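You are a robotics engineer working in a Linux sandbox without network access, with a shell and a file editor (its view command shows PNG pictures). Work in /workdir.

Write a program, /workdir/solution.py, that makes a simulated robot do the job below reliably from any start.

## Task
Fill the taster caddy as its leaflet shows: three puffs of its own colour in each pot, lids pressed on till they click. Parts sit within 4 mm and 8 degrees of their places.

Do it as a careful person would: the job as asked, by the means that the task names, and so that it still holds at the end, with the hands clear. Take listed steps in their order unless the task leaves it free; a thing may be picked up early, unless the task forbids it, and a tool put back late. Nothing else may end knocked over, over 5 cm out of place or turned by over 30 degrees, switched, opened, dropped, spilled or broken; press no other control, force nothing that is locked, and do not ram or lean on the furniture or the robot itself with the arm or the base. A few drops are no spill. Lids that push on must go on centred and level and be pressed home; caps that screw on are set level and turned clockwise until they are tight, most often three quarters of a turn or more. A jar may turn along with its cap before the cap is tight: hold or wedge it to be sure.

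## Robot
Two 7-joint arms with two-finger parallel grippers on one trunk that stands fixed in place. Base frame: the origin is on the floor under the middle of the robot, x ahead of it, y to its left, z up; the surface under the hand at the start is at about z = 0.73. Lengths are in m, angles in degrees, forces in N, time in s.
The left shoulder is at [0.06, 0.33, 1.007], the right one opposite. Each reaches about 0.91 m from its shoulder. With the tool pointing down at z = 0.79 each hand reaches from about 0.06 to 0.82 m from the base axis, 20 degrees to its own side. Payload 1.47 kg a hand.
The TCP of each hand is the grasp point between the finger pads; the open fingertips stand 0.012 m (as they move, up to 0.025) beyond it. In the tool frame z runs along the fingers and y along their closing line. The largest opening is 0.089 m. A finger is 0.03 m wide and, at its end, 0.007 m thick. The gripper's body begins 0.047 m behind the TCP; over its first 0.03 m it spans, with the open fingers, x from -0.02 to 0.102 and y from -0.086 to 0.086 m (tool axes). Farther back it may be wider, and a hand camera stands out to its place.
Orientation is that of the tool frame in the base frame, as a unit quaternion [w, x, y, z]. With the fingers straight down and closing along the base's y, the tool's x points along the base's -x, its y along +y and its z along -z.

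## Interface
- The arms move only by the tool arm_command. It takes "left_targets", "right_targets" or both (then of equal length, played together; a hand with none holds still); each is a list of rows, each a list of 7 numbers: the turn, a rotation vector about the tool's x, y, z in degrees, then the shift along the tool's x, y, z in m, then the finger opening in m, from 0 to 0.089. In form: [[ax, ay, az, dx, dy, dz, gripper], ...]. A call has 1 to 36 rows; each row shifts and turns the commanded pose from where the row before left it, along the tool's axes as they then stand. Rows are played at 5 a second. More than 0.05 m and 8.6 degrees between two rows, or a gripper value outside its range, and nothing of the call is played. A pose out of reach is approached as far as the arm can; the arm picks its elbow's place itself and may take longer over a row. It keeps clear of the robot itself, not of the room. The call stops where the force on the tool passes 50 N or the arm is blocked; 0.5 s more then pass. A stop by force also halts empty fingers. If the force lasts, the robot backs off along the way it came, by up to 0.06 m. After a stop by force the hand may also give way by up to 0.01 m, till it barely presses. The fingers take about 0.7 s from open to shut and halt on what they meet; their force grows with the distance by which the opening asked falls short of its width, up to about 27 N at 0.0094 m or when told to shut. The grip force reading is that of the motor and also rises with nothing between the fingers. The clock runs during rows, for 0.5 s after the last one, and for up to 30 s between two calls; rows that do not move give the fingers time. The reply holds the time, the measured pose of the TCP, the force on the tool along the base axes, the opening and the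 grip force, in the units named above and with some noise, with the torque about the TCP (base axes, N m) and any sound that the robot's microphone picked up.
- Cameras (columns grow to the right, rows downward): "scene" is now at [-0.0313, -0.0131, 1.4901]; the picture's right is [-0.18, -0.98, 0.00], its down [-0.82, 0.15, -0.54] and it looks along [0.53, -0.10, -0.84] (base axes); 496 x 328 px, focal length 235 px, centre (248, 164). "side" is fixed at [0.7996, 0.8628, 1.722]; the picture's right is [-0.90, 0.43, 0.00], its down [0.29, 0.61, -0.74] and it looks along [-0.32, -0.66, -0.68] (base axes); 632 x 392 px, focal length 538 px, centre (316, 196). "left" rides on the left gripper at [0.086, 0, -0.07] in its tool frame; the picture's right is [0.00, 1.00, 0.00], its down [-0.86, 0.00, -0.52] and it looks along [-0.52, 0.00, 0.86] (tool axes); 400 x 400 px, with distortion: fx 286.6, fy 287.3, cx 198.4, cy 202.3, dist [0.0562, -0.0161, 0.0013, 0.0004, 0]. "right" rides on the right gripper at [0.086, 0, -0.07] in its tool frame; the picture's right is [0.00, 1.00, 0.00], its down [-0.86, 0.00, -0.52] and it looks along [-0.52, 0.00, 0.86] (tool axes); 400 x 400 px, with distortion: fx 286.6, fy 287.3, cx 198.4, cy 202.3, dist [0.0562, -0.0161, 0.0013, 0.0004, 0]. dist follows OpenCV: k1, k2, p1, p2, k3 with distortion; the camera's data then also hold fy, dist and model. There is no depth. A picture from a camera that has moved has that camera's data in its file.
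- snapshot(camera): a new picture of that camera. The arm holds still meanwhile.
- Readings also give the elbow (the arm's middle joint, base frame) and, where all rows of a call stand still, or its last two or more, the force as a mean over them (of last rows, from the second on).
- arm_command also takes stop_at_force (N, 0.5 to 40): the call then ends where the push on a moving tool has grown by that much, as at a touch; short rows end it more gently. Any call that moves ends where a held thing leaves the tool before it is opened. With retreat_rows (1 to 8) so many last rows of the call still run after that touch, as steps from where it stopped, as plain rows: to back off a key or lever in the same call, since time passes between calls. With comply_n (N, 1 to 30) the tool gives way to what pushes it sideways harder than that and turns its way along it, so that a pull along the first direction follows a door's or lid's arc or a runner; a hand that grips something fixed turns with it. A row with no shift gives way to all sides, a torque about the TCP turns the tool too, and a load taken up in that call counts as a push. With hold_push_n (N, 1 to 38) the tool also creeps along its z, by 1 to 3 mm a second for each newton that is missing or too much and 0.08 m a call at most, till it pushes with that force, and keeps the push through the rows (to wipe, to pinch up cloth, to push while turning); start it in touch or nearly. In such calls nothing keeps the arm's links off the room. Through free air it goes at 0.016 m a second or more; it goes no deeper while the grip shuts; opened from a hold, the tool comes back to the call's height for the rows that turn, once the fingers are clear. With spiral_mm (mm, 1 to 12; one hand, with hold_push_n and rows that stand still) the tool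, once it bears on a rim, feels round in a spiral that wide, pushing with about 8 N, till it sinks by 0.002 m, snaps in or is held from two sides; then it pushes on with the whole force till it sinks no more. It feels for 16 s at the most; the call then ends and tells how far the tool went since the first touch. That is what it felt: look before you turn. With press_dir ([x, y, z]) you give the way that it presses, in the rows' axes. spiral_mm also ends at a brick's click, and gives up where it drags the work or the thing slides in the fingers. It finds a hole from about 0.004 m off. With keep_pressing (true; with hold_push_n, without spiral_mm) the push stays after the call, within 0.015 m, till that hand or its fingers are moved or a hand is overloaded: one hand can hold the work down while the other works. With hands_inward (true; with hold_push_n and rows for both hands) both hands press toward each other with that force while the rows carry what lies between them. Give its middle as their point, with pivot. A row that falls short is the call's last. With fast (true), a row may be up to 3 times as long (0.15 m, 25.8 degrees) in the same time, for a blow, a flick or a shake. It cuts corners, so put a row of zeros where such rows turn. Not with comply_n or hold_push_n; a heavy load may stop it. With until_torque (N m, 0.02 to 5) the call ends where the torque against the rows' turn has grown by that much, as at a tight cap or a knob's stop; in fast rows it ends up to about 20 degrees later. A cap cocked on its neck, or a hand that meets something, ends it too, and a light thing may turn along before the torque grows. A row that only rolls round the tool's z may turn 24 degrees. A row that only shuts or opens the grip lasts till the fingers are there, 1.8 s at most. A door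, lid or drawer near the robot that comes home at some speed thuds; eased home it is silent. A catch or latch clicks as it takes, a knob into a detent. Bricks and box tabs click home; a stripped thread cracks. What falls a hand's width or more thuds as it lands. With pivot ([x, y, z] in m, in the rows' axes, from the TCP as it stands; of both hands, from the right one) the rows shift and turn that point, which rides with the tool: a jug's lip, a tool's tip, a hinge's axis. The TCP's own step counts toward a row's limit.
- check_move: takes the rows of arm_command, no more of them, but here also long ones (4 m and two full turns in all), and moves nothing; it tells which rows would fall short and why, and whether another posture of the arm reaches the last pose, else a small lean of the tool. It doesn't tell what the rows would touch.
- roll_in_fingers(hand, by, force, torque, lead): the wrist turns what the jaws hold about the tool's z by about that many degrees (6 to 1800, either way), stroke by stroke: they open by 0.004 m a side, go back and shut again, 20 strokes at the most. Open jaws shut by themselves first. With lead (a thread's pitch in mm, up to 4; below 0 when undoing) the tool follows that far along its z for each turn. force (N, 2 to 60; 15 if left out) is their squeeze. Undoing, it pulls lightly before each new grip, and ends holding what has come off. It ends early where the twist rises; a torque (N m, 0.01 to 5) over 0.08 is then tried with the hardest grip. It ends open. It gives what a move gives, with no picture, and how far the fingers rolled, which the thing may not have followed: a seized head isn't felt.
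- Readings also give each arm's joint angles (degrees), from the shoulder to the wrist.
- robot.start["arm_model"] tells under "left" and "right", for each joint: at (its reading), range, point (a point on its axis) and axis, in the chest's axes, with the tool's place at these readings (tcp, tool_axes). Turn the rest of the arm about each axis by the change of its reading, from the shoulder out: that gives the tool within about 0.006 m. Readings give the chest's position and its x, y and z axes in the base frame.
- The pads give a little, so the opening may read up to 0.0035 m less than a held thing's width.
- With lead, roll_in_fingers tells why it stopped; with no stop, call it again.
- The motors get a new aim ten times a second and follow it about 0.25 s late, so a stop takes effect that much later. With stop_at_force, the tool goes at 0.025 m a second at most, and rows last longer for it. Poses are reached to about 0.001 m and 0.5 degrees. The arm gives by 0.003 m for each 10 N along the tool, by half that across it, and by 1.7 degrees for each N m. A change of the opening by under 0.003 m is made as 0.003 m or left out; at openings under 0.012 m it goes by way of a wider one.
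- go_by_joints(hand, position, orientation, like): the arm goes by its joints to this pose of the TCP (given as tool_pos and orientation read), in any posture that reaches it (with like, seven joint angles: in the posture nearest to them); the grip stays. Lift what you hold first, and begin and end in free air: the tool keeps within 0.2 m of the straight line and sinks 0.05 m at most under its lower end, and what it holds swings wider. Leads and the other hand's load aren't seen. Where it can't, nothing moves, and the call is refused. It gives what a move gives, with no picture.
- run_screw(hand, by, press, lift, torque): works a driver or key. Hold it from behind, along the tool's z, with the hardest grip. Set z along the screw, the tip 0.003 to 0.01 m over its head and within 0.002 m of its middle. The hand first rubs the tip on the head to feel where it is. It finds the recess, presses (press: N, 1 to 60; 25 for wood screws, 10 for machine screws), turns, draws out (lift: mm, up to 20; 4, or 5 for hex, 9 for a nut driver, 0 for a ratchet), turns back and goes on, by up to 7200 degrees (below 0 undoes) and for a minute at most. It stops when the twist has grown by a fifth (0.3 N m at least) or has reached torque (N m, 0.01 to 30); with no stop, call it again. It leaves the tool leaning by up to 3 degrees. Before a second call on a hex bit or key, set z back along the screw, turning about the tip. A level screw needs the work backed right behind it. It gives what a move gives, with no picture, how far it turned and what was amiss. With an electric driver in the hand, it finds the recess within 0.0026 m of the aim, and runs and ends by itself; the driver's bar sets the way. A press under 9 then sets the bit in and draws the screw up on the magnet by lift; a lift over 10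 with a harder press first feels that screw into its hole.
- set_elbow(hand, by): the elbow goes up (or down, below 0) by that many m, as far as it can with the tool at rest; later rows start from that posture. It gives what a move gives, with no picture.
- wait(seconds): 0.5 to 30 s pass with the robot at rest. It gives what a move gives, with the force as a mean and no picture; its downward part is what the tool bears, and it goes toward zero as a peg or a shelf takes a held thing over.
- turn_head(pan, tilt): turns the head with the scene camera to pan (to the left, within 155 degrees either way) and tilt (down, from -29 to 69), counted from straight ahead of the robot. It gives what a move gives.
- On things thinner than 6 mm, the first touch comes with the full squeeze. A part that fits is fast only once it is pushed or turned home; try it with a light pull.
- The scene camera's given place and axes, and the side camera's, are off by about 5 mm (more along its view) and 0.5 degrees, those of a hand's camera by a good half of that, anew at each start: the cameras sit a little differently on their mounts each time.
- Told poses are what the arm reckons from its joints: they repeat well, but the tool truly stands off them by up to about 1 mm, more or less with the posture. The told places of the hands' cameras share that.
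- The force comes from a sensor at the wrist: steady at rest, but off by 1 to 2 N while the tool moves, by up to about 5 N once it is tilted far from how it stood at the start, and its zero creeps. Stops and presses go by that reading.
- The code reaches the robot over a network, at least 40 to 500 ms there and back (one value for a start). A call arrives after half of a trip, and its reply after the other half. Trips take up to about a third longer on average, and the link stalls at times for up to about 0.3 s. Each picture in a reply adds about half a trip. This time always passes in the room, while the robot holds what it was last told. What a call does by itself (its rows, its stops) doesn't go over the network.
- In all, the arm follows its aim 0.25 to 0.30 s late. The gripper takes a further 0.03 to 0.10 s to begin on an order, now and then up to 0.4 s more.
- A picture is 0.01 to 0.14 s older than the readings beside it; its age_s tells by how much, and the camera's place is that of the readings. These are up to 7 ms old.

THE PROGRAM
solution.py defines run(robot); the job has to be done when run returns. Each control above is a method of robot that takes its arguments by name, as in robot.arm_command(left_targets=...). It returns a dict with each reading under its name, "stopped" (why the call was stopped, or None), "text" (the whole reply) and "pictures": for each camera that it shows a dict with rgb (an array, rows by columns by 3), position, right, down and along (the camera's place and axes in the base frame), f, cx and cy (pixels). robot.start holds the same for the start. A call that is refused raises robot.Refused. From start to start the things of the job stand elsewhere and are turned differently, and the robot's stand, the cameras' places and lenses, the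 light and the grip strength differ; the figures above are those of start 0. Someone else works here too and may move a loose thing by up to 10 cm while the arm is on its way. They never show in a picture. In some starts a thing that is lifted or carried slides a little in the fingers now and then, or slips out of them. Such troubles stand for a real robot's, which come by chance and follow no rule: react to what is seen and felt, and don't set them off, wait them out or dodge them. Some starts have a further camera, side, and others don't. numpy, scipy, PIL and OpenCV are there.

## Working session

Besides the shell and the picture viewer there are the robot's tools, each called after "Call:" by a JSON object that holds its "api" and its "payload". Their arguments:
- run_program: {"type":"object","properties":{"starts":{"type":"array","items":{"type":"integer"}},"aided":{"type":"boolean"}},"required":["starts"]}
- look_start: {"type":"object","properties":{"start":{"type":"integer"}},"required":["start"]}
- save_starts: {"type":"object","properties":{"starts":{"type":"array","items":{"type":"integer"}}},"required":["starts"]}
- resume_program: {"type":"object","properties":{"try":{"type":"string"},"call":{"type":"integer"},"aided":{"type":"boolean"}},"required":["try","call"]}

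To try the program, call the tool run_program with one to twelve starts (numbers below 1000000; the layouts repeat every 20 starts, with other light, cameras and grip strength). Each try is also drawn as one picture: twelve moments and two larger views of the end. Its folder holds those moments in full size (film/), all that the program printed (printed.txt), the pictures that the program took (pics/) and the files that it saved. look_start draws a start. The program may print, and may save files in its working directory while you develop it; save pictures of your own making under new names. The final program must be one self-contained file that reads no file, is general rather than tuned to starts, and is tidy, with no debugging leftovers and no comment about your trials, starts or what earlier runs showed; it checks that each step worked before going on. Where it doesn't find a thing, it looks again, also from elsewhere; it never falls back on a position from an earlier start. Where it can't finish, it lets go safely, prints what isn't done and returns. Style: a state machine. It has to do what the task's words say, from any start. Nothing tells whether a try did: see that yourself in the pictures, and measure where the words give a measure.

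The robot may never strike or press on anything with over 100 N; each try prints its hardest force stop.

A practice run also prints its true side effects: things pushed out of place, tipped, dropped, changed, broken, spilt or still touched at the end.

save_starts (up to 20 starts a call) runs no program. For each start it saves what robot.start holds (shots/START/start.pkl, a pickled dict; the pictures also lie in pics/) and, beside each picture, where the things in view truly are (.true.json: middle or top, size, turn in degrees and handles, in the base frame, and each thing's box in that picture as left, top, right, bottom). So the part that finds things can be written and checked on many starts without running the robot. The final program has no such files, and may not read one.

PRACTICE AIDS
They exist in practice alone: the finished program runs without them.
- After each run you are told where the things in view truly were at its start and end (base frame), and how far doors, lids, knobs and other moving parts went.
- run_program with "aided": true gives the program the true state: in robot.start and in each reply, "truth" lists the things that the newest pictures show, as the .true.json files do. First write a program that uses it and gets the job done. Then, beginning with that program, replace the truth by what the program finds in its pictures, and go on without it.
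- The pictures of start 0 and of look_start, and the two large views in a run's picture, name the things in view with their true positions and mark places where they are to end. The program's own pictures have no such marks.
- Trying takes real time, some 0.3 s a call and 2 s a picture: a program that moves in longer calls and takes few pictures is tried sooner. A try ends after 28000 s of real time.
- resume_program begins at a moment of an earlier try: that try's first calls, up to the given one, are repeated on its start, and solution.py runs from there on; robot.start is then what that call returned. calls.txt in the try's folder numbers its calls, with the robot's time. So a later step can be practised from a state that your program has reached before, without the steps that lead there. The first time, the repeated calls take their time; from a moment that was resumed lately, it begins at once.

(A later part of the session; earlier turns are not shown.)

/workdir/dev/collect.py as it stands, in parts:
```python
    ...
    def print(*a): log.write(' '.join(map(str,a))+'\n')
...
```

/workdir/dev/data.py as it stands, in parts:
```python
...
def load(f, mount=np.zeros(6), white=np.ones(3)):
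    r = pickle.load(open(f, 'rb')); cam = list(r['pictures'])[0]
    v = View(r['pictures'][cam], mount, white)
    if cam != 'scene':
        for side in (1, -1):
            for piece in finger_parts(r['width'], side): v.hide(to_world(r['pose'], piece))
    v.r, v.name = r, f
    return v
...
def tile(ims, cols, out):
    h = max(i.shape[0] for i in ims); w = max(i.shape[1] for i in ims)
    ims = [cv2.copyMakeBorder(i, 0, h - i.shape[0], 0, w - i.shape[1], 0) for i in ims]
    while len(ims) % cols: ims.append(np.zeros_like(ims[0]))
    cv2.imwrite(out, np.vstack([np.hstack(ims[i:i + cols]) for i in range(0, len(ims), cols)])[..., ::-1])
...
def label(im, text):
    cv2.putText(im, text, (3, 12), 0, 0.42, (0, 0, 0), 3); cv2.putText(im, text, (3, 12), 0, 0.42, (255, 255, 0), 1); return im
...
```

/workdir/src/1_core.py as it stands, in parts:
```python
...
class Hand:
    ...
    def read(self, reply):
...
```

```bash
cd /workdir; cat src/2_vision.py; cat dev/data.py
```

```text
# ---------------------------------------------------------------- seeing colours

HUES = {'yellow': (34, 64, 0.30), 'red': (-15, 22, 0.30), 'green': (66, 170, 0.17),
        'purple': (215, 280, 0.16), 'pink': (-48, -18, 0.22), 'wood': (21, 38, 0.30)}
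PUFF_HUES = {'red': (-15, 25), 'yellow': (25, 58), 'green': (58, 120)}
TINTS = {'yellow': (0.5, 0.5, -1), 'red': (1, -0.5, -0.5), 'green': (-0.5, 1, -0.5),
         'purple': (-0.5, -0.5, 1), 'wood': (1, 0, -1), 'pink': (1, -1, 0), 'puff': (0.1, 0.2, -1), 'grey': (1 / 3, 1 / 3, 1 / 3)}


def white_point(view):
    """The camera's colour cast, from the brighter of the pale pixels."""
    top = view.raw.max(-1)
    pale = (top - view.raw.min(-1) < 0.3 * top) & (top < 250)
    if pale.sum() < 500:
        return np.ones(3)
    pixels = view.raw[pale & (top >= np.median(top[pale]))]
    return np.median(pixels / pixels.mean(-1, keepdims=True), 0)


def colour_mask(view, colour):
    """For each pixel, from 0 to 1, how surely it has this colour."""
    if colour == 'puff' and colour not in view.masks:
        view.masks[colour] = np.clip(tint(view, 'yellow') / (tint(view, 'grey') + 6) / 0.14 - 1, 0, 1)
    elif colour not in view.masks:
        hue, saturation, value = cv2.split(cv2.cvtColor(cv2.GaussianBlur(view.rgb, (0, 0), 0.9), cv2.COLOR_RGB2HSV))
        low, high, least = HUES[colour]
        inside = (high - low) / 2 - np.abs(wrap(hue - (low + high) / 2))
        strength = saturation * value / (value + 8)
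        view.masks[colour] = (np.clip(inside / 4 + 0.5, 0, 1) * np.clip(2 * strength / least - 1.5, 0, 1)).astype('f4')
    return view.masks[colour]


def tint(view, colour):
    """A mix of the channels that is zero on anything grey and keeps its edges in place under blur."""
    if ('tint', colour) not in view.masks:
        view.masks['tint', colour] = cv2.GaussianBlur(view.rgb @ np.float32(TINTS[colour]), (0, 0), 0.7)
    return view.masks['tint', colour]


def sample(image, pixels):
    flat = np.asarray(pixels, np.float32).reshape(-1, 2)
    padded = np.vstack([flat, np.zeros((-len(flat) % 256 + 256, 2), np.float32)]).reshape(-1, 256, 2)
    values = cv2.remap(image, padded, None, cv2.INTER_LINEAR, borderValue=0)
    return values.ravel()[:len(flat)].reshape(np.shape(pixels)[:-1])


# ---------------------------------------------------------------- shapes

WELLS = {'yellow': 0.076, 'red': 0.0, 'green': -0.076}
CADDY_FLOOR = 0.7423
POT = lathe((0.0255, 0.018), (0.022, -0.018))
LID = lathe((0.0274, 0.0053), (0.0284, 0.0038), (0.0282, -0.0055))
PUFF = lathe((0.0056, 0.008), (0.0068, 0.005), (0.0071, 0.0), (0.0068, -0.005), (0.0054, -0.008))
BAND = ((0.0248, 0.0085, 1), (0.0236, -0.0037, -1))
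DOT = circle(0.014, 0.0)
CADDY_SIZE = (-0.050, 0.0742, 0.125)
CADDY_WALL = ((0.0, 0.015), (0.0007, -0.0045))
SIGN = grid((-0.0015, 0.0015), np.linspace(-0.035, 0.035, 7), (-0.035, 0.035))
BOWL = lathe((0.113, 0.038), (0.090, 0.0))


def silhouette(body):
    """The outline of a convex body: its points, their tangents and their outward directions."""
    def outline(pose, view):
        pixels = view.project(to_world(pose, body)).astype(np.float32)
        order = cv2.convexHull(pixels, returnPoints=False).ravel()
        order = np.r_[order, order[0]]
        length = np.r_[0, np.cumsum(np.linalg.norm(np.diff(pixels[order], axis=0), axis=1) + 1e-6)]
        marks = np.linspace(0, length[-1], int(np.clip(length[-1] / 2, 16, 90)), endpoint=False)
        piece = np.searchsorted(length, marks, 'right') - 1
        along = body[order[piece + 1]] - body[order[piece]]
        points = body[order[piece]] + along * ((marks - length[piece]) / np.diff(length)[piece])[:, None]
        return points, along, points - body.mean(0)
    return outline


def band_edges(pose, view):
    """The upper and lower edge of a pot's label, where the camera sees it from outside."""
    eye, ring = to_local(pose, view.at), circle(1.0, 0.0, 90)
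    ring = ring[(ring - 0.1 * UP) @ eye - 0.024 > 0.16 * np.linalg.norm(eye)]
    points = np.vstack([ring * radius + height * UP for radius, height, _ in BAND])
    return points, np.cross(points, UP), np.repeat([way * UP for _, _, way in BAND], len(ring), 0)


def caddy_edges(pose, view):
    """The caddy's outline: on each side the rim, or the foot where the camera sees the wall from outside."""
    eye, sides = to_local(pose, view.at), []
    for out, rim, span in ((toward(0), CADDY_SIZE[1], (-0.115, 0.115)), (toward(180), -CADDY_SIZE[0], (-0.115, 0.115)),
                           (toward(90), CADDY_SIZE[2], (-0.064, 0.04)), (toward(270), CADDY_SIZE[2], (-0.04, 0.064))):
        edges = [(rim - inset, height) for inset, height in CADDY_WALL]
        reach, height = max(edges, key=lambda edge: (edge[0] - eye @ out) / (eye[2] - edge[1]))
        along = np.cross(UP, out)
        sides += [(out * reach + along * s + UP * height, along, out - UP * (eye @ out - reach) / eye[2])
                  for s in np.arange(*span, 0.005)]
    return tuple(np.array(column) for column in zip(*sides))


def sign_border(pose, view):
    """The red frame on the face of the sign that the camera sees."""
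    face = np.copysign(0.0015, to_local(pose, view.at)[0])
    across, upward = np.linspace(-0.028, 0.028, 20), np.linspace(-0.012, 0.028, 15)
    points = np.vstack([grid([face], across, [0.0318, -0.0155]), grid([face], [0.0318, -0.0318], upward)])
    along = np.repeat([[0, 1, 0], [0, 0, 1]], [40, 30], 0)
    return points, along, points


class Feature:
    """An outline with a colour on its inner side."""

    def __init__(self, outline, colour, mix=None):
        self.outline, self.colour, self.mix = outline, colour, mix or colour

    def strength(self, view, pixels):
        """For profiles across the outline, in half pixels: how much each spot looks like it."""
        level, mask = sample(tint(view, self.mix), pixels), sample(colour_mask(view, self.colour), pixels)
        purity = level / (sample(tint(view, 'grey'), pixels) + 10)
        fall = level[:, 4:-8] - level[:, 8:-4]
        inner = np.maximum(mask[:, 3:-9], mask[:, 1:-11])
        return fall * inner * (purity[:, 12:] < 0.55 * purity[:, 1:-11])

    def match(self, pose, view, reach):
        """Looks for the outline up to `reach` pixels off. Gives points, normals, places found and the count in view."""
        points, along, outward = self.outline(pose, view)
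        if not len(points):
            return points, np.zeros((0, 2)), np.zeros((0, 2)), 0
        pixels, ahead, beside = (view.project(to_world(pose, points + 1e-4 * d / np.linalg.norm(d, axis=1)[:, None] * on))
                                 for d, on in ((along, 0), (along, 1), (outward, 1)))
        normals = (ahead - pixels)[:, ::-1] * [1, -1]
        normals *= np.sign(((beside - pixels) * normals).sum(1))[:, None] / (np.linalg.norm(normals, axis=1)[:, None] + 1e-9)
        offsets = np.arange(-int(2 * reach) - 6, int(2 * reach) + 7) / 2
        profiles = pixels[:, None] + offsets[:, None] * normals[:, None]
        free = sample(view.free, profiles)
        free = (free[:, 2:-10] > 0.99) & (free[:, 10:-2] > 0.99)
        strength, offsets = self.strength(view, profiles) * free, offsets[6:-6]
        best = np.argmax(strength * (1 - 0.5 * (offsets / reach) ** 2), 1)
        peak = strength[np.arange(len(best)), best]
        weights = np.clip(strength - 0.5 * peak[:, None], 0, None) * (np.abs(offsets - offsets[best][:, None]) <= 2)
        shift = (weights * offsets).sum(1) / (weights.sum(1) + 1e-9)
        seen = free[:, len(offsets) // 2]
        found = seen & (peak > max(2.5, 0.12 * np.percentile(peak, 85)))
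        return points[found], normals[found], (pixels + shift[:, None] * normals)[found], seen.sum()


class Blot(Feature):
    """The outline of a puff, which is darker in blue than any ground it may lie on."""

    def strength(self, view, pixels):
        level, mask = sample(tint(view, self.mix), pixels), sample(colour_mask(view, self.colour), pixels)
        return (level[:, 4:-8] - level[:, 8:-4]) * np.maximum(mask[:, 2:-10], mask[:, :-12]) * (1 - mask[:, 12:])


class Line(Feature):
    """A thin coloured line on a pale ground."""

    def strength(self, view, pixels):
        level = sample(tint(view, self.mix), pixels)
        return level[:, 6:-6] - np.maximum(level[:, :-12], level[:, 12:])


class Fit:
    """Fits a pose to the outlines in some views; with `remount`, the camera's place on the hand too.

    `spread` tells how far each number of the pose may lie from the guess. Afterwards `support` holds,
    for each view, the share of the visible outline that was found, and `count` how many points that is.
    """

    def __init__(self, features, views, guess, spread, reach=0.008, remount=False):
        self.features, self.views, self.remount = features, views, remount
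        self.guess = np.r_[guess, np.zeros(6 * remount)]
        self.spread = np.r_[spread, [0.003, 0.003, 0.005] * remount, [0.4] * 3 * remount]
        self.state = self.guess.copy()
        for shrink in (1, 1, 0.6, 0.4, 0.25, 0, 0):
            reaches = [max(2.5, shrink * reach * view.scale(self.state)) for view in views]
            self.matches = [(index, feature.match(self.state[:6], view, reaches[index]))
                            for index, view in enumerate(views) for feature in features]
            for _ in range(3):
                self.improve(np.mean(reaches) / 4)
        self.pose, self.mount = self.state[:6], self.state[6:]
        self.count, visible = np.zeros(len(views)), np.zeros(len(views))
        for (index, match), miss in zip(self.matches, self.misses(self.state)):
            self.count[index] += (np.abs(miss) < 1.2).sum()
            visible[index] += match[3]
        self.support = self.count / np.maximum(visible, 8)

    def misses(self, state):
        if self.remount:
            for view in self.views:
                view.remount(state[6:])
        axes = frame(state)
        return [((self.views[index].project(points @ axes.T + state[:3]) - found) * normals).sum(1)
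                for index, (points, normals, found, _) in self.matches]

    def improve(self, tolerance):
        miss = np.concatenate(self.misses(self.state))
        nudges = np.diag(self.spread * 1e-3)
        slopes = np.array([np.concatenate(self.misses(self.state + nudge)) - miss for nudge in nudges]).T * 1e3
        weight = 1 / (1 + (miss / tolerance) ** 2) ** 2
        normal = slopes.T @ (slopes * weight[:, None]) + np.eye(len(self.state))
        pull = slopes.T @ (miss * weight) + (self.state - self.guess) / self.spread
        self.state = self.state - np.linalg.solve(normal, pull) * self.spread


DOTS = [Feature(silhouette(DOT + [0, y, 0]), colour) for colour, y in WELLS.items()]
CADDY = [Feature(caddy_edges, 'purple')]
FLAT = np.array([0.02, 0.02, 0.0003, 0.05, 0.05, 0.05])
TURNED = np.array([0.02, 0.02, 0.0003, 0.05, 0.05, 10.0])


# ---------------------------------------------------------------- finding things

def patches(view, colour, z):
    """The patches of a colour at the level z, largest first: area, middle, yaw across them and length."""
    mask = cv2.morphologyEx(np.uint8(colour_mask(view, colour) * view.free > 0.5), cv2.MORPH_CLOSE, np.ones((3, 3)))
    found = []
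    for contour in cv2.findContours(mask, cv2.RETR_EXTERNAL, cv2.CHAIN_APPROX_NONE)[0]:
        if len(contour) > 15:
            points = np.float32(view.ground(contour, z)[:, :2] * 1000)
            middle, (first, second), angle = cv2.minAreaRect(points)
            found.append((cv2.contourArea(points) / 1e6, np.r_[np.array(middle) / 1000, z],
                          (angle + 90 * (first < second)) % 180 - 90, max(first, second) / 1000))
    return sorted(found, key=lambda patch: -patch[0])


def disc_score(view, colour, centres, radius, half):
    """How well a round body of this colour, and nothing larger, explains the picture at each centre."""
    ring = circle(radius, 0.0, 16)
    near = (view.at - centres) @ ring.T / radius > radius
    rim = ring + np.where(near, -half, half)[..., None] * UP
    inner, outer = (sample(colour_mask(view, colour) * view.free, view.project(centres[:, None] + size * rim)).mean(1)
                    for size in (0.72, 1.2 + 0.003 / radius))
    return inner - outer


def band_score(view, colour, centres, tilt):
    """How well a pot's label explains the picture at each centre."""
    facing = np.arctan2(*(view.at - centres)[:, 1::-1].T)[:, None] + np.radians(np.arange(-56, 57, 14))
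    arc = np.stack([np.cos(facing), np.sin(facing), 0 * facing], -1) * 0.0243
    axes, mask = frame(make_pose(np.zeros(3), 0, tilt)), colour_mask(view, colour) * view.free
    above, *inside, below = (sample(mask, view.project(centres[:, None] + (arc + height * UP) @ axes.T)).mean(1)
                             for height in (0.015, 0.0065, 0.0025, -0.0015, -0.011))
    return np.mean(inside, 0) - np.maximum(above, below)


def guesses(view, kind, colour, allowed, most):
    """Rough poses at which the view may show a thing of this kind and colour, best first."""
    if kind.name == 'sign':
        found = [make_pose(middle + 0.029 * UP, yaw) for area, middle, yaw, length in patches(view, 'wood', BOARD + 0.006)
                 if 0.0005 < area < 0.003 and 0.07 < length < 0.11 and gap(middle, view.at) < 0.4]
        return [pose for pose in found if allowed(pose[None, :3])[0]][:most]
    colour = 'puff' if kind.name == 'puff' else colour
    rows, columns = np.nonzero((colour_mask(view, colour) * view.free)[::2, ::2] > 0.5)
    if len(rows) < 6:
        return []
    level = BOARD + kind.half + 0.004 * (kind.name == 'puff')
    seeds = view.ground(2 * np.c_[columns, rows], level)
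    if kind.name == 'pot':
        away = (seeds - view.at) * [1, 1, 0]
        seeds += 0.026 * away / np.linalg.norm(away, axis=1)[:, None]
    pitch = kind.radius / 9 + 0.0005
    cells = np.unique(np.round(seeds[:, :2] / pitch), axis=0) * pitch
    centres = np.c_[cells, np.full(len(cells), level)]
    ranges = np.linalg.norm(view.at - centres, axis=1)
    centres = centres[allowed(centres) & (ranges < 0.46) & (view.at[2] - level > 0.42 * ranges)]
    if not len(centres):
        return []
    if kind.name == 'pot':
        tilts = [(0, 0), (16, 0), (-16, 0), (0, 16), (0, -16)]
        scores = np.array([band_score(view, colour, centres, tilt) - 0.05 * any(tilt) for tilt in tilts])
    else:
        tilts, scores = [(0, 0)], disc_score(view, colour, centres, kind.radius, kind.half)[None]
    found = []
    while len(found) < most and scores.max() > 0.35:
        tilt, cell = np.unravel_index(scores.argmax(), scores.shape)
        found.append(make_pose(centres[cell], 0, tilts[tilt]))
        scores[:, np.linalg.norm(centres - centres[cell], axis=1) < 1.8 * kind.radius] = 0
    return found


def puff_colour(view, pose):
    """The colour of a puff, from the pixels of it that the ground has tinged least."""
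    pixels = view.project(pose[:3] + np.vstack([PUFF * 0.8, PUFF * 0.6]))
    rgb = np.stack([sample(view.rgb[..., channel], pixels) for channel in range(3)], -1)
    purest = np.argsort(-(rgb @ TINTS['yellow']) / (rgb.mean(1) + 25))[:len(rgb) // 3]
    hue = wrap(cv2.cvtColor(rgb[purest].mean(0)[None, None], cv2.COLOR_RGB2HSV)[0, 0, 0])
    return next((colour for colour, (low, high) in PUFF_HUES.items() if low <= hue < high), None)


class Kind:
    """A kind of part: its size, how it is gripped and how freely its pose is fitted."""

    def __init__(self, name, body, radius, width, ask, opening, depth, spread):
        self.name, self.body, self.radius, self.half = name, body, radius, body[:, 2].max()
        self.width, self.ask, self.opening, self.depth = width, ask, opening, depth
        self.spread = np.array(spread)


POTS = Kind('pot', POT, 0.0255, 0.049, 0.0455, 0.070, 0.014, [0.02, 0.02, 0.004, 10, 10, 0.05])
LIDS = Kind('lid', LID, 0.0285, 0.0567, 0.053, 0.074, 0.009, [0.02, 0.02, 0.004, 10, 10, 0.05])
PUFFS = Kind('puff', PUFF, 0.0075, 0.0145, 0.0125, 0.030, 0.008, [0.02, 0.02, 0.002, 0.5, 0.5, 0.05])
SIGNS = Kind('sign', SIGN, 0.0400, 0.003, 0.0, 0.022, 0.018, [0.02, 0.02, 0.002, 3, 3, 15])


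class Part:
    """A pot, lid, puff or the sign, with its pose where that is known."""

    def __init__(self, kind, colour, pose=None):
        self.kind, self.colour, self.pose = kind, colour, pose
        self.features = [{'pot': Feature(band_edges, colour),
                          'lid': Feature(silhouette(LID), colour),
                          'puff': Blot(silhouette(PUFF), 'puff'),
                          'sign': Line(sign_border, colour)}[kind.name]]

    def fit(self, views, guess, spread=None, reach=0.008):
        """The part's pose in these views, or None unless the last of them shows it there."""
        fit = Fit(self.features, views, guess, self.kind.spread if spread is None else spread,
                  min(reach, 0.6 * self.kind.radius))
        if self.kind is PUFFS:
            good = fit.support[-1] >= 0.5 and fit.count[-1] >= 9 and self.colour in (None, puff_colour(views[-1], fit.pose))
        else:
            good = fit.support[-1] >= 0.6 and fit.count[-1] >= 24
        return fit.pose if good else None

    def spot(self, view, allowed, most=1):
        """The poses, in the allowed region, at which one view shows such a part."""
        rough = guesses(view, self.kind, self.colour, allowed, 14 if self.kind is PUFFS else 3)
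        poses = (guess if self.kind is SIGNS else self.fit([view], guess) for guess in rough)
        return list(itertools.islice((pose for pose in poses if pose is not None), most))
import sys, glob, pickle, numpy as np, cv2, os
src = ''.join(open(f).read() for f in sorted(glob.glob('/workdir/src/*.py')))
exec(compile(src, 'src', 'exec'))
np.set_printoptions(suppress=True, linewidth=170)
def white_of(rgb):
    top = rgb.max(-1); pale = (top - rgb.min(-1) < 0.3 * top) & (top < 250)
    pale &= top > np.percentile(top[pale], 50)
    w = np.median(rgb[pale] / rgb[pale].mean(-1, keepdims=True), 0)
    return w
def load(f, mount=np.zeros(6), white=np.ones(3)):
    r = pickle.load(open(f, 'rb')); cam = list(r['pictures'])[0]
    v = View(r['pictures'][cam], mount, white)
    if cam != 'scene':
        for side in (1, -1):
            for piece in finger_parts(r['width'], side): v.hide(to_world(r['pose'], piece))
    v.r, v.name = r, f
    return v
def truth(run):
    T = {}
    for f in sorted(glob.glob(run + '/*.pkl')):
        for t in pickle.load(open(f, 'rb')).get('truth') or []:
            T[t['name'] if 'puff' not in t['name'] else (t['name'], round(t['centre'][0], 2), round(t['centre'][1], 2))] = t
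    return T
RUNS = sorted(glob.glob('/workdir/runs/009_*'), key=lambda s: int(s.split('start')[-1]))
def tile(ims, cols, out):
    h = max(i.shape[0] for i in ims); w = max(i.shape[1] for i in ims)
    ims = [cv2.copyMakeBorder(i, 0, h - i.shape[0], 0, w - i.shape[1], 0) for i in ims]
    while len(ims) % cols: ims.append(np.zeros_like(ims[0]))
    cv2.imwrite(out, np.vstack([np.hstack(ims[i:i + cols]) for i in range(0, len(ims), cols)])[..., ::-1])
def draw(v, feats, pose, centre, half=45, zoom=4, gain=None, fit=None):
    c = v.project(np.array(centre[:3])); x0, y0 = (c - half).round().astype(int)
    M = np.float32([[zoom, 0, (-x0 + .5) * zoom - .5], [0, zoom, (-y0 + .5) * zoom - .5]])
    im = cv2.warpAffine(v.rgb * (0.55 + 0.45 * v.free[..., None]), M, (2 * half * zoom,) * 2, flags=cv2.INTER_CUBIC)
    im = np.clip(im * (gain or 220 / max(np.percentile(im, 98), 40)), 0, 255).astype(np.uint8)
    for f in feats:
        pts = f.outline(pose, v)[0]
        if not len(pts): continue
        for q in v.project(to_world(pose, pts)) @ M[:, :2].T + M[:, 2]: cv2.circle(im, tuple(int(round(a)) for a in q), 1, (0, 255, 255), -1)
        for q in f.match(pose, v, 2.5)[2] @ M[:, :2].T + M[:, 2]: cv2.circle(im, tuple(int(round(a)) for a in q), 1, (255, 0, 255), -1)
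    return im[::-1, ::-1].copy()
def label(im, text):
    cv2.putText(im, text, (3, 12), 0, 0.42, (0, 0, 0), 3); cv2.putText(im, text, (3, 12), 0, 0.42, (255, 255, 0), 1); return im
def calib(run):
    p = run + '/cal.npz'
    return dict(np.load(p))
def loadc(f):
    C = calib(os.path.dirname(f)); v = load(f); s = v.r['side']
    v.remount(C[s]); v.balance(C[s + 'w']); return v
```

```bash
cd /workdir; cat dev/collect.py; cat /tmp/t6.py; ls runs; ls /tmp/*.py
```

```text
import pickle
LOG=open('log.txt','w',buffering=1) if False else None
def run(robot):
    log=open('log.txt','w',buffering=1)
    def print(*a): log.write(' '.join(map(str,a))+'\n')
    T = {}
    def upd(r):
        t = r.get('truth') or []
        t = t['things'] if isinstance(t, dict) else t
        for a in t:
            if 'puff' not in a['name']: T[a['name']] = a
        return t
    upd(robot.start)
    L, R = Hand(robot, 'left'), Hand(robot, 'right')
    n = [0]
    def snap(H, name, cam=None):
        r = robot.snapshot(camera=cam or H.side); t = upd(r); n[0] += 1
        pickle.dump(dict(pictures=r['pictures'], truth=t, pose=H.pose, width=H.width, side=H.side), open(f'{n[0]:02d}_{name}.pkl', 'wb'))
    def go(H, pose, tag):
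        p = H.wound(pose)
        if p is None:
            print(tag, 'no wrist'); return False
        while H.stretch(p) > 1:
            p = shifted(p, 0.005 * toward(bearing(H.shoulder - p[:3])))
        z = max(TRAVEL, min(p[2], H.pose[2]))
        path = [at_height(H.pose, max(z, H.pose[2])), at_height(p, max(z, p[2])), p]
        rows = H.rows(path, 1.0, 60.0)
        txt = robot.check_move(**{H.side + '_targets': rows})['text']
        if 'fall short' in txt:
            print(tag, 'CHECK', p.round(3), 'rel', round(p[5] - bearing(p[:3] - H.shoulder)), round(H.stretch(p), 2), txt[:300]); return False
        st = H.move(*path); e0 = H.pose - p
        if st or np.abs(e0[:3]).max() > 0.004: print(tag, 'MISS', st, e0.round(4))
        if tag == 'noise':
            out = []
            for k in range(6):
                H.play([[0] * 6 + [OPEN]]); out.append(((H.pose - p)[:3] * 1e3).round(1))
            print('still', *out); out = []
            for k in range(1, 9):
                H.play([[0] * 5 + [0.002, OPEN]]); out.append(((H.pose - p)[:3] * 1e3 + [0, 0, 2 * k]).round(1))
            print('down', *out); out = []
            for k in range(1, 7):
                H.play([[0] * 5 + [-0.016 * (-1) ** (k + 1), OPEN]]); out.append(((H.pose - p)[:3] * 1e3 + [0, 0, 16 * ((k + 1) % 2)]).round(1))
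            print('updown', *out)
        return True
    def park(H): go(H, make_pose([0.34, 0.47 * H.outward, 1.0], 50 * H.outward), 'park')
    park(L); park(R); snap(R, 'scene', 'scene')
    c = np.array([*(np.array(T['taster sign']['centre'][:2]) - [.098, -.25]), 0.742])
    for H in (L, R):
        s = H.outward
        for yaw, slant, d, off in ((5, 22, .27, 22), (5, 38, .2, 20), (90, 12, .19, 22), (180, 22, .2, 22), (120, 38, .21, 22)):
            if go(H, viewpoint(c, s * yaw, slant, d, off), 'cal'): snap(H, 'cal' + H.side)
        go(H, make_pose([*c[:2], 0.87], s * 10), 'noise')
        if H is L:
            b = c + [-0.02, 0.275, 0.008]
            for yaw, slant in ((30, 15), (110, 30)):
                if go(H, viewpoint(b, yaw, slant, .21, 22), 'bowl'): snap(H, 'bowl')
            park(L)
    for dx, dy, yaw in ((-.1, -.05, -30), (.05, -.15, -15), (.05, -.35, -40), (-.1, -.33, -90), (0, -.3, -260)):
        if go(R, viewpoint(c + [dx, dy, 0], yaw, 40, .34, 25), 'survey'): snap(R, 'survey')
    for name in ('cheese pot', 'chilli pot', 'seaweed pot', 'yellow pot lid', 'red pot lid', 'green pot lid', 'taster sign'):
        if name not in T: continue
        p = np.array(T[name]['centre']); h = min(0, bearing(p - R.shoulder))
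        for yaw in (h - 15, h - 85):
            if go(R, viewpoint(p, yaw, 48, .19, 31), name): snap(R, name.replace(' ', '_'))
        if 'sign' not in name and go(R, make_pose([*p[:2], 0.835], h - 85), name + ' hover'): snap(R, name.replace(' ', '_'))
    park(R)
exec(open('/workdir/dev/data.py').read())
import time
from multiprocessing import Pool
NAMES={'cheese pot':(POTS,'yellow'),'chilli pot':(POTS,'red'),'seaweed pot':(POTS,'green'),'yellow pot lid':(LIDS,'yellow'),'red pot lid':(LIDS,'red'),'green pot lid':(LIDS,'green'),'taster sign':(SIGNS,'red')}
def one(run):
    T=truth(run); c=calib(run)['rightc']; out=[]; st={}
    allowed=lambda P:(P[:,0]-c[0]>-.24)&(P[:,0]-c[0]<.19)&(P[:,1]-c[1]>-.52)&(P[:,1]-c[1]<.47)
    for f in sorted(glob.glob(run+'/*.pkl'))[1:]:
        v=loadc(f)
        for n,(k,col) in NAMES.items():
            p=np.array(T[n]['centre']); uv=v.project(p); d=p-v.at; sl=np.degrees(np.arccos(-d[2]/np.linalg.norm(d)))
            vis=sample(v.free,v.project(k.body+p)).min()>.99
            r=Part(k,col).spot(v,allowed)
            ok=bool(r) and np.linalg.norm(r[0][:3]-p)<.012
            if r and not ok: cv2.imwrite(f'/tmp/v/f_{run[-3:]}_{f[-30:].split("/")[-1][:2]}_{n[:5]}.png',draw(v,Part(k,col).features,r[0],r[0],50,2)[...,::-1])
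            if r and not ok: out.append(f'FALSE {f[-30:]} {n} {((r[0]-c)[:3]*1e3).round()} true {((p-c[:3])*1e3).round()} sl {sl:.0f} d {np.linalg.norm(d):.2f}')
            if vis: st.setdefault((k.name,int(sl//10*10),np.linalg.norm(d)>.3),[]).append(ok)
        if 'bowl' in f:
            for col in COLOURS:
                r=Part(PUFFS,col).spot(v,allowed,4); TP=[np.array(t['centre']) for k,t in T.items() if 'puff' in k[0] and {'che':'yellow','chi':'red','sea':'green'}[k[0][:3]]==col]
                e=[min(np.linalg.norm(q[:3]-p) for p in TP) for q in r]
                if ('bowl' in f and len(r)!=3) or (e and max(e)>.0016): out.append(f'PUFF {f[-30:]} {col} {(np.array(e)*1e3).round(1)}')
    return out,st
t=time.time(); S={}
with Pool(2) as P:
    for out,st in P.map(one,RUNS):
        for o in out[:6]: print(o)
        for k,x in st.items(): S.setdefault(k,[]).extend(x)
for kind in('pot','lid','sign'):
    for far in(False,True): print(kind,'far' if far else 'near',' '.join(f'{k[1]}:{sum(S[k])}/{len(S[k])}' for k in sorted(S) if k[0]==kind and k[2]==far))
print(time.time()-t)
002_start13
003_start0
004_start0
005_start0
006_start0
007_start0
009_start1
009_start14
009_start16
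009_start17
009_start19
009_start3
009_start33
009_start5
009_start6
009_start7
/tmp/t1.py
/tmp/t2.py
/tmp/t3.py
/tmp/t4.py
/tmp/t5.py
/tmp/t6.py
```

View /workdir/start0/pics/000_side.png

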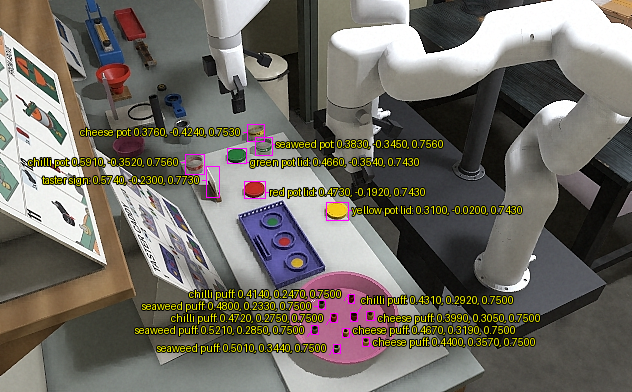

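```bash
cd /workdir; cat /tmp/t2.py; ls runs/009_start1 runs/006_start0 | head -150; python3 -c "
import json;d=json.load(open('shots/1/pics/000_scene.true.json'));print(json.dumps(d)[:3500])"
```

```text
exec(open('/workdir/dev/data.py').read())
import time
for run in RUNS:
    T=truth(run); c=np.array([*(np.array(T['taster sign']['centre'][:2])-[.098,-.25]),.7423]); C={}
    for side in ('left','right'):
        vs=[load(f) for f in sorted(glob.glob(run+f'/*cal{side}.pkl'))]
        w=white_point(vs[0]); [v.balance(w) for v in vs]; t=time.time()
        F=Fit(DOTS,vs,make_pose(c+[.003,-.003,0]),[.02,.02,.0007,.1,.1,5],0.01,True)
        C[side]=F.mount; C[side+'w']=w; C[side+'c']=F.pose
        print(run[-7:],side[0],((F.pose[:3]-c)*1e3).round(1),F.pose[5].round(2),(F.mount[:3]*1e3).round(1),F.mount[3:].round(2),F.support.round(2),np.concatenate(F.misses(F.state)).std().round(2),round(time.time()-t,1))
    np.savez(run+'/cal.npz',**C)
runs/006_start0:
01_seaweed_pre.pkl
02_seaweed_held.pkl
03_seaweed_over.pkl
04_seaweed_in.pkl
05_chilli_pre.pkl
06_chilli_held.pkl
07_chilli_over.pkl
08_chilli_in.pkl
09_cheese_pre.pkl
10_cheese_held.pkl
11_cheese_over.pkl
12_cheese_in.pkl
13_puff_pre.pkl
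14_puff_held.pkl
15_puff_in.pkl
16_puff_pre.pkl
17_puff_held.pkl
18_puff_in.pkl
19_puff_pre.pkl
20_puff_held.pkl
21_puff_in.pkl
22_puff_pre.pkl
23_puff_held.pkl
24_puff_in.pkl
25_puff_pre.pkl
26_puff_held.pkl
27_puff_in.pkl
28_puff_pre.pkl
29_puff_held.pkl
30_puff_in.pkl
31_green_pre.pkl
32_green_held.pkl
33_green_over.pkl
34_green_on.pkl
35_red_pre.pkl
36_red_held.pkl
37_red_over.pkl
38_red_on.pkl
39_yellow_pre.pkl
40_yellow_held.pkl
41_yellow_over.pkl
42_yellow_on.pkl
43_sign_pre.pkl
44_sign_held.pkl
45_sign_over.pkl
46_sign_in.pkl
calls.txt
film
film.png
pics
printed.txt
solution.py

runs/009_start1:
01_scene.pkl
02_calleft.pkl
03_calleft.pkl
04_calleft.pkl
05_calleft.pkl
06_calleft.pkl
07_bowl.pkl
08_bowl.pkl
09_calright.pkl
10_calright.pkl
11_calright.pkl
12_calright.pkl
13_calright.pkl
14_survey.pkl
15_survey.pkl
16_survey.pkl
17_survey.pkl
18_survey.pkl
19_cheese_pot.pkl
20_cheese_pot.pkl
21_cheese_pot.pkl
22_chilli_pot.pkl
23_chilli_pot.pkl
24_chilli_pot.pkl
25_seaweed_pot.pkl
26_seaweed_pot.pkl
27_seaweed_pot.pkl
28_yellow_pot_lid.pkl
29_yellow_pot_lid.pkl
30_yellow_pot_lid.pkl
31_red_pot_lid.pkl
32_red_pot_lid.pkl
33_red_pot_lid.pkl
34_green_pot_lid.pkl
35_green_pot_lid.pkl
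36_green_pot_lid.pkl
37_taster_sign.pkl
38_taster_sign.pkl
cal.npz
calls.txt
film
film.png
log.txt
pics
printed.txt
solution.py
{"time_s": 0.0, "things": [{"name": "cheese pot", "centre": [0.451, -0.245, 0.756], "size": [0.051, 0.051, 0.036], "yaw": -147.0, "tilt": 0, "foot_top_z": [0.738, 0.774], "box": [284, 177, 298, 192]}, {"name": "cheese puff", "centre": [0.59, 0.257, 0.75], "size": [0.016, 0.016, 0.016], "yaw": 48.0, "tilt": 0, "foot_top_z": [0.742, 0.758]}, {"name": "cheese puff", "centre": [0.549, 0.205, 0.75], "size": [0.016, 0.016, 0.016], "yaw": -173.0, "tilt": 0, "foot_top_z": [0.742, 0.758]}, {"name": "cheese puff", "centre": [0.617, 0.219, 0.75], "size": [0.016, 0.016, 0.016], "yaw": 59.0, "tilt": 0, "foot_top_z": [0.742, 0.758]}, {"name": "chilli pot", "centre": [0.454, -0.445, 0.756], "size": [0.051, 0.051, 0.036], "yaw": -28.0, "tilt": 0, "foot_top_z": [0.738, 0.774], "box": [332, 171, 347, 185]}, {"name": "chilli puff", "centre": [0.581, 0.192, 0.75], "size": [0.016, 0.016, 0.016], "yaw": 155.0, "tilt": 0, "foot_top_z": [0.742, 0.758]}, {"name": "chilli puff", "centre": [0.564, 0.147, 0.75], "size": [0.016, 0.016, 0.016], "yaw": 119.0, "tilt": 0, "foot_top_z": [0.742, 0.758]}, {"name": "chilli puff", "centre": [0.622, 0.175, 0.75], "size": [0.016, 0.016, 0.016], "yaw": -62.0, "tilt": 0, "foot_top_z": [0.742, 0.758]}, {"name": "seaweed pot", "centre": [0.553, -0.465, 0.756], "size": [0.051, 0.051, 0.036], "yaw": 142.0, "tilt": 0, "foot_top_z": [0.738, 0.774], "box": [328, 151, 342, 165]}, {"name": "seaweed puff", "centre": [0.651, 0.244, 0.75], "size": [0.016, 0.016, 0.016], "yaw": 173.0, "tilt": 0, "foot_top_z": [0.742, 0.758]}, {"name": "seaweed puff", "centre": [0.671, 0.184, 0.75], "size": [0.016, 0.016, 0.016], "yaw": 153.0, "tilt": 0, "foot_top_z":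 [0.742, 0.758]}, {"name": "seaweed puff", "centre": [0.63, 0.133, 0.75], "size": [0.016, 0.016, 0.016], "yaw": -161.0, "tilt": 0, "foot_top_z": [0.742, 0.758]}, {"name": "taster sign", "centre": [0.724, -0.33, 0.773], "size": [0.07, 0.003, 0.07], "yaw": -90.0, "tilt": 2, "foot_top_z": [0.738, 0.808], "box": [285, 130, 300, 136]}, {"name": "yellow pot lid", "centre": [0.66, -0.291, 0.743], "size": [0.057, 0.057, 0.01], "yaw": 50.0, "tilt": 0, "foot_top_z": [0.738, 0.748], "box": [281, 142, 294, 152]}, {"name": "red pot lid", "centre": [0.781, -0.418, 0.742], "size": [0.057, 0.057, 0.01], "yaw": -7.0, "tilt": 13, "foot_top_z": [0.729, 0.754]}, {"name": "green pot lid", "centre": [0.633, -0.445, 0.743], "size": [0.057, 0.057, 0.01], "yaw": -90.0, "tilt": 0, "foot_top_z": [0.738, 0.748], "box": [316, 142, 329, 153]}]}
```

```bash
cd /workdir; sed -n '/^def run/,$p' runs/007_start0/solution.py | head -90; cat runs/007_start0/printed.txt | head -70
```

```text
def run(robot):
    D = Dev(robot); L, R = D.L, D.R
    R.go(R.p, grip=0.02)
    for lid, t, mode in (('green', [0.478, -0.057], 0), ('red', [0.477, 0.021], 1), ('yellow', [0.475, 0.097], 2)):
        R.go([*R.p[:2], 0.88]); R.go([*t, 0.88], down(-90), 0.016); R.go([*t, 0.815], step=0.02)
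        R.go([*t, 0.80], step=0.002, stop_at_force=3); D.say(R, 'touch')
        if mode == 0:
            for k in range(12):
                R.go(R.p - [0, 0, 0.0015], still=1); D.say(R, 'press')
                if R.f[2] > 36: break
        elif mode == 1:
            for f in (15, 22, 30, 38):
                R.go(R.p, still=15, hold_push_n=f); D.say(R, f'hold {f}')
        else:
            R.go(R.p - [0, 0, 0.02], step=0.001, stop_at_force=38); D.say(R, 'push')
        print({k: v for k, v in R.last.items() if k not in ('text', 'truth', 'pictures') and not k.startswith(('left', 'chest'))})
        R.go(R.p + [0, 0, 0.02], step=0.01); D.say(R, 'up'); R.p = R.mp.copy()
        R.go([*t, 0.80], step=0.002, stop_at_force=3); D.say(R, 'touch')
        R.go([*t, 0.86]); D.snap(R, lid); D.show(lid + ' pot lid')
    R.go([0.4, -0.2, 0.92], down(-90), 0.089)
    R.go([0.40, 0.02, 0.92], down(0, -20)); R.go([0.40, 0.02, 0.82], down(0, -35)); D.snap(R, 'front')
    R.go([0.40, 0.02, 0.95], down(0, -10))
    for y in (0.13, 0.0, -0.13):
        R.go([0.70, y, 0.95], down(0, -20)); R.go([0.78, y, 0.93], down(0, -25)); D.snap(R, 'leaf'); R.go([0.735, y, 0.87], down(0, -20)); D.snap(R, 'leaf'); R.go([0.70, y, 0.95], down(0, -20))
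touch p [ 0.4786 -0.0568  0.8071] f [-0.2 -0.6  0.7] tq [0.08, -0.02, 0.01] w 0.0161 ff 0.0 ["stopped in row 7 (right hand): the force on the tool changed by as much as was asked; the commanded pose now lies on the row's lin"]
press p [ 0.4786 -0.057   0.8069] f [-0.7 -0.1  3.4] tq [0.09, 0.0, 0.01] w 0.0161 ff 0.0 []
press p [ 0.4788 -0.0567  0.8068] f [-1.9 -1.4  5.9] tq [0.03, 0.03, 0.0] w 0.0161 ff 0.1 []
press p [ 0.4787 -0.0565  0.8067] f [-1. -1.  7.] tq [0.06, 0.0, 0.0] w 0.0161 ff 0.0 []
press p [ 0.479  -0.0562  0.8064] f [-2.2 -1.7 10.7] tq [0.02, 0.05, 0.0] w 0.0161 ff 1.0 []
press p [ 0.4792 -0.056   0.8063] f [-3.  -2.1 12.9] tq [0.0, 0.08, 0.0] w 0.0164 ff 1.0 []
press p [ 0.4794 -0.0558  0.8062] f [-4.  -2.1 15.1] tq [0.01, 0.14, 0.0] w 0.0164 ff 1.2 []
press p [ 0.4795 -0.0555  0.806 ] f [-4.8 -2.4 18.2] tq [-0.01, 0.17, 0.01] w 0.0167 ff 2.1 []
press p [ 0.4798 -0.0554  0.8059] f [-5.7 -2.8 20.4] tq [-0.03, 0.21, 0.01] w 0.0167 ff 2.7 []
press p [ 0.4803 -0.0553  0.8058] f [-5.3 -2.8 22.4] tq [-0.12, 0.25, 0.01] w 0.0164 ff 1.6 []
press p [ 0.4808 -0.0552  0.8058] f [-6.  -3.5 25.4] tq [-0.13, 0.33, 0.01] w 0.0164 ff 1.3 []
press p [ 0.4811 -0.0554  0.8058] f [-6.8 -2.7 27. ] tq [-0.14, 0.34, 0.02] w 0.0167 ff 2.2 []
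press p [ 0.4812 -0.0553  0.8058] f [-7.  -3.5 30.3] tq [-0.17, 0.36, 0.02] w 0.0167 ff 2.1 []
{'stopped': None, 'clock': 375.6, 'right_tool_pos': [0.4812, -0.0553, 0.8058], 'right_orientation': [-0.003, 0.708, 0.706, 0.004], 'right_wrist_force': [-7.0, -3.5, 30.3], 'right_torque': [-0.17, 0.36, 0.02], 'right_gripper_width': 0.0167, 'right_finger_force': 2.1, 'right_joint angles': [58.7, 21.8, -26.6, 120.3, 15.4, 40.7, -67.8], 'right_elbow': [0.1591, -0.212, 1.262], "right joints allow a turn about the tool's z of": [270.0, -160.0], 'head pan, tilt': [-10.5, 57.0]}
up p [ 0.4783 -0.0578  0.8085] f [ 0.  -0.5 -0.4] tq [0.06, 0.0, 0.0] w 0.0161 ff 0.2 []
touch p [ 0.4782 -0.0574  0.8071] f [-0.5 -0.2 -0.1] tq [0.06, -0.08, 0.01] w 0.0161 ff 0.0 ["stopped in row 3 (right hand): the force on the tool changed by as much as was asked; the commanded pose now lies on the row's lin"]
  truth green pot lid [([0.478, -0.057, 0.777], -45.0, 0, [0.057, 0.057, 0.01])]
touch p [0.477  0.0215 0.8073] f [ 0.3 -0.5  0.6] tq [0.09, 0.01, 0.01] w 0.0161 ff 0.1 ["stopped in row 6 (right hand): the force on the tool changed by as much as was asked; the commanded pose now lies on the row's lin"]
hold 15 p [0.4779 0.0224 0.8059] f [-4.5 -3.6 15.8] tq [-0.08, 0.12, 0.0] w 0.0164 ff 1.7 []
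hold 22 p [0.4806 0.0227 0.8044] f [-3.3 -4.2 22. ] tq [-0.12, 0.17, 0.01] w 0.0133 ff 0.4 ['heard: snap']
hold 30 p [0.4814 0.0231 0.8044] f [-5.6 -6.3 30.7] tq [-0.22, 0.31, 0.01] w 0.0139 ff 2.0 []
hold 38 p [0.482  0.0238 0.8043] f [-6.8 -8.6 37.4] tq [-0.3, 0.44, 0.0] w 0.0139 ff 3.0 []
{'stopped': None, 'clock': 402.5, 'right_tool_pos': [0.482, 0.0238, 0.8043], 'right_orientation': [-0.001, 0.709, 0.705, 0.001], 'right_wrist_force': [-6.8, -8.6, 37.4], 'right_mean force': [-7.3, -8.54, 37.43], 'right_torque': [-0.3, 0.44, 0.0], 'right_gripper_width': 0.0139, 'right_finger_force': 3.0, 'right_joint angles': [60.0, 29.3, -22.1, 108.4, 15.3, 45.1, -60.1], 'right_elbow': [0.1699, -0.1793, 1.239], "right joints allow a turn about the tool's z of": [260.0, -160.0], 'head pan, tilt': [-10.5, 57.0]}
up p [0.4786 0.0227 0.8052] f [ 1.3 -0.1  6. ] tq [0.08, -0.09, 0.02] w 0.0127 ff 0.1 []
touch p [0.4789 0.0227 0.8056] f [ 0.6 -0.3  1.6] tq [0.01, -0.01, 0.02] w 0.0127 ff 0.0 ["stopped in row 3 (right hand): the force on the tool changed by as much as was asked; the commanded pose now lies on the row's lin"]
  truth red pot lid [([0.478, 0.022, 0.775], 166.0, 0, [0.057, 0.057, 0.01])]
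touch p [0.4747 0.0978 0.8071] f [-0.4 -0.6  0.6] tq [0.08, -0.07, 0.0] w 0.0161 ff 0.1 ["stopped in row 6 (right hand): the force on the tool changed by as much as was asked; the commanded pose now lies on the row's lin"]
push p [0.4789 0.0986 0.8045] f [-5.5 -8.2 28. ] tq [-0.22, 0.08, 0.03] w 0.0077 ff 2.4 ['heard: snap']
{'stopped': None, 'clock': 419.8, 'right_tool_pos': [0.4789, 0.0986, 0.8045], 'right_orientation': [-0.001, 0.71, 0.704, 0.002], 'right_wrist_force': [-5.5, -8.2, 28.0], 'right_torque': [-0.22, 0.08, 0.03], 'right_gripper_width': 0.0077, 'right_finger_force': 2.4, 'right_joint angles': [60.4, 36.9, -17.8, 94.9, 13.9, 50.2, -52.5], 'right_elbow': [0.181, -0.15, 1.2112], "right joints allow a turn about the tool's z of": [250.0, -160.0], 'head pan, tilt': [-10.5, 57.0], 'heard': 'snap'}
up p [0.4736 0.097  0.8059] f [-0.2 -0.4  0. ] tq [0.05, -0.05, 0.01] w 0.0155 ff 0.1 ['stopped in row 3 (right hand): the held thing left the tool; the commanded pose is now the measured one']
touch p [0.474  0.0974 0.8058] f [-0.4 -0.4  0.7] tq [0.05, -0.04, 0.0] w 0.0155 ff 0.0 ["stopped in row 3 (right hand): the force on the tool changed by as much as was asked; the commanded pose now lies on the row's lin"]
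  truth yellow pot lid [([0.48, 0.099, 0.775], -165.0, 0, [0.057, 0.057, 0.01])]
```

```bash
cd /workdir; mkdir -p /tmp/v; python3 - <<'E'
exec(open('/workdir/dev/data.py').read())
ims=[]
for n in ['03_seaweed_over','07_chilli_over','14_puff_held','15_puff_in','21_puff_in','30_puff_in','37_red_over','45_sign_over']:
    r=pickle.load(open(f'runs/006_start0/{n}.pkl','rb'))
    if not ims: print(r.keys())
    p=r['pictures'] if 'pictures' in r else r
    p=p[list(p)[0]] if 'rgb' not in p else p
    ims.append(label(p['rgb'][::-1,::-1].copy(),n))
tile(ims,4,'/tmp/v/m.png')
E
```

```text
dict_keys(['stopped', 'text', 'taken', 'truth', 'pictures', 'pose'])
```

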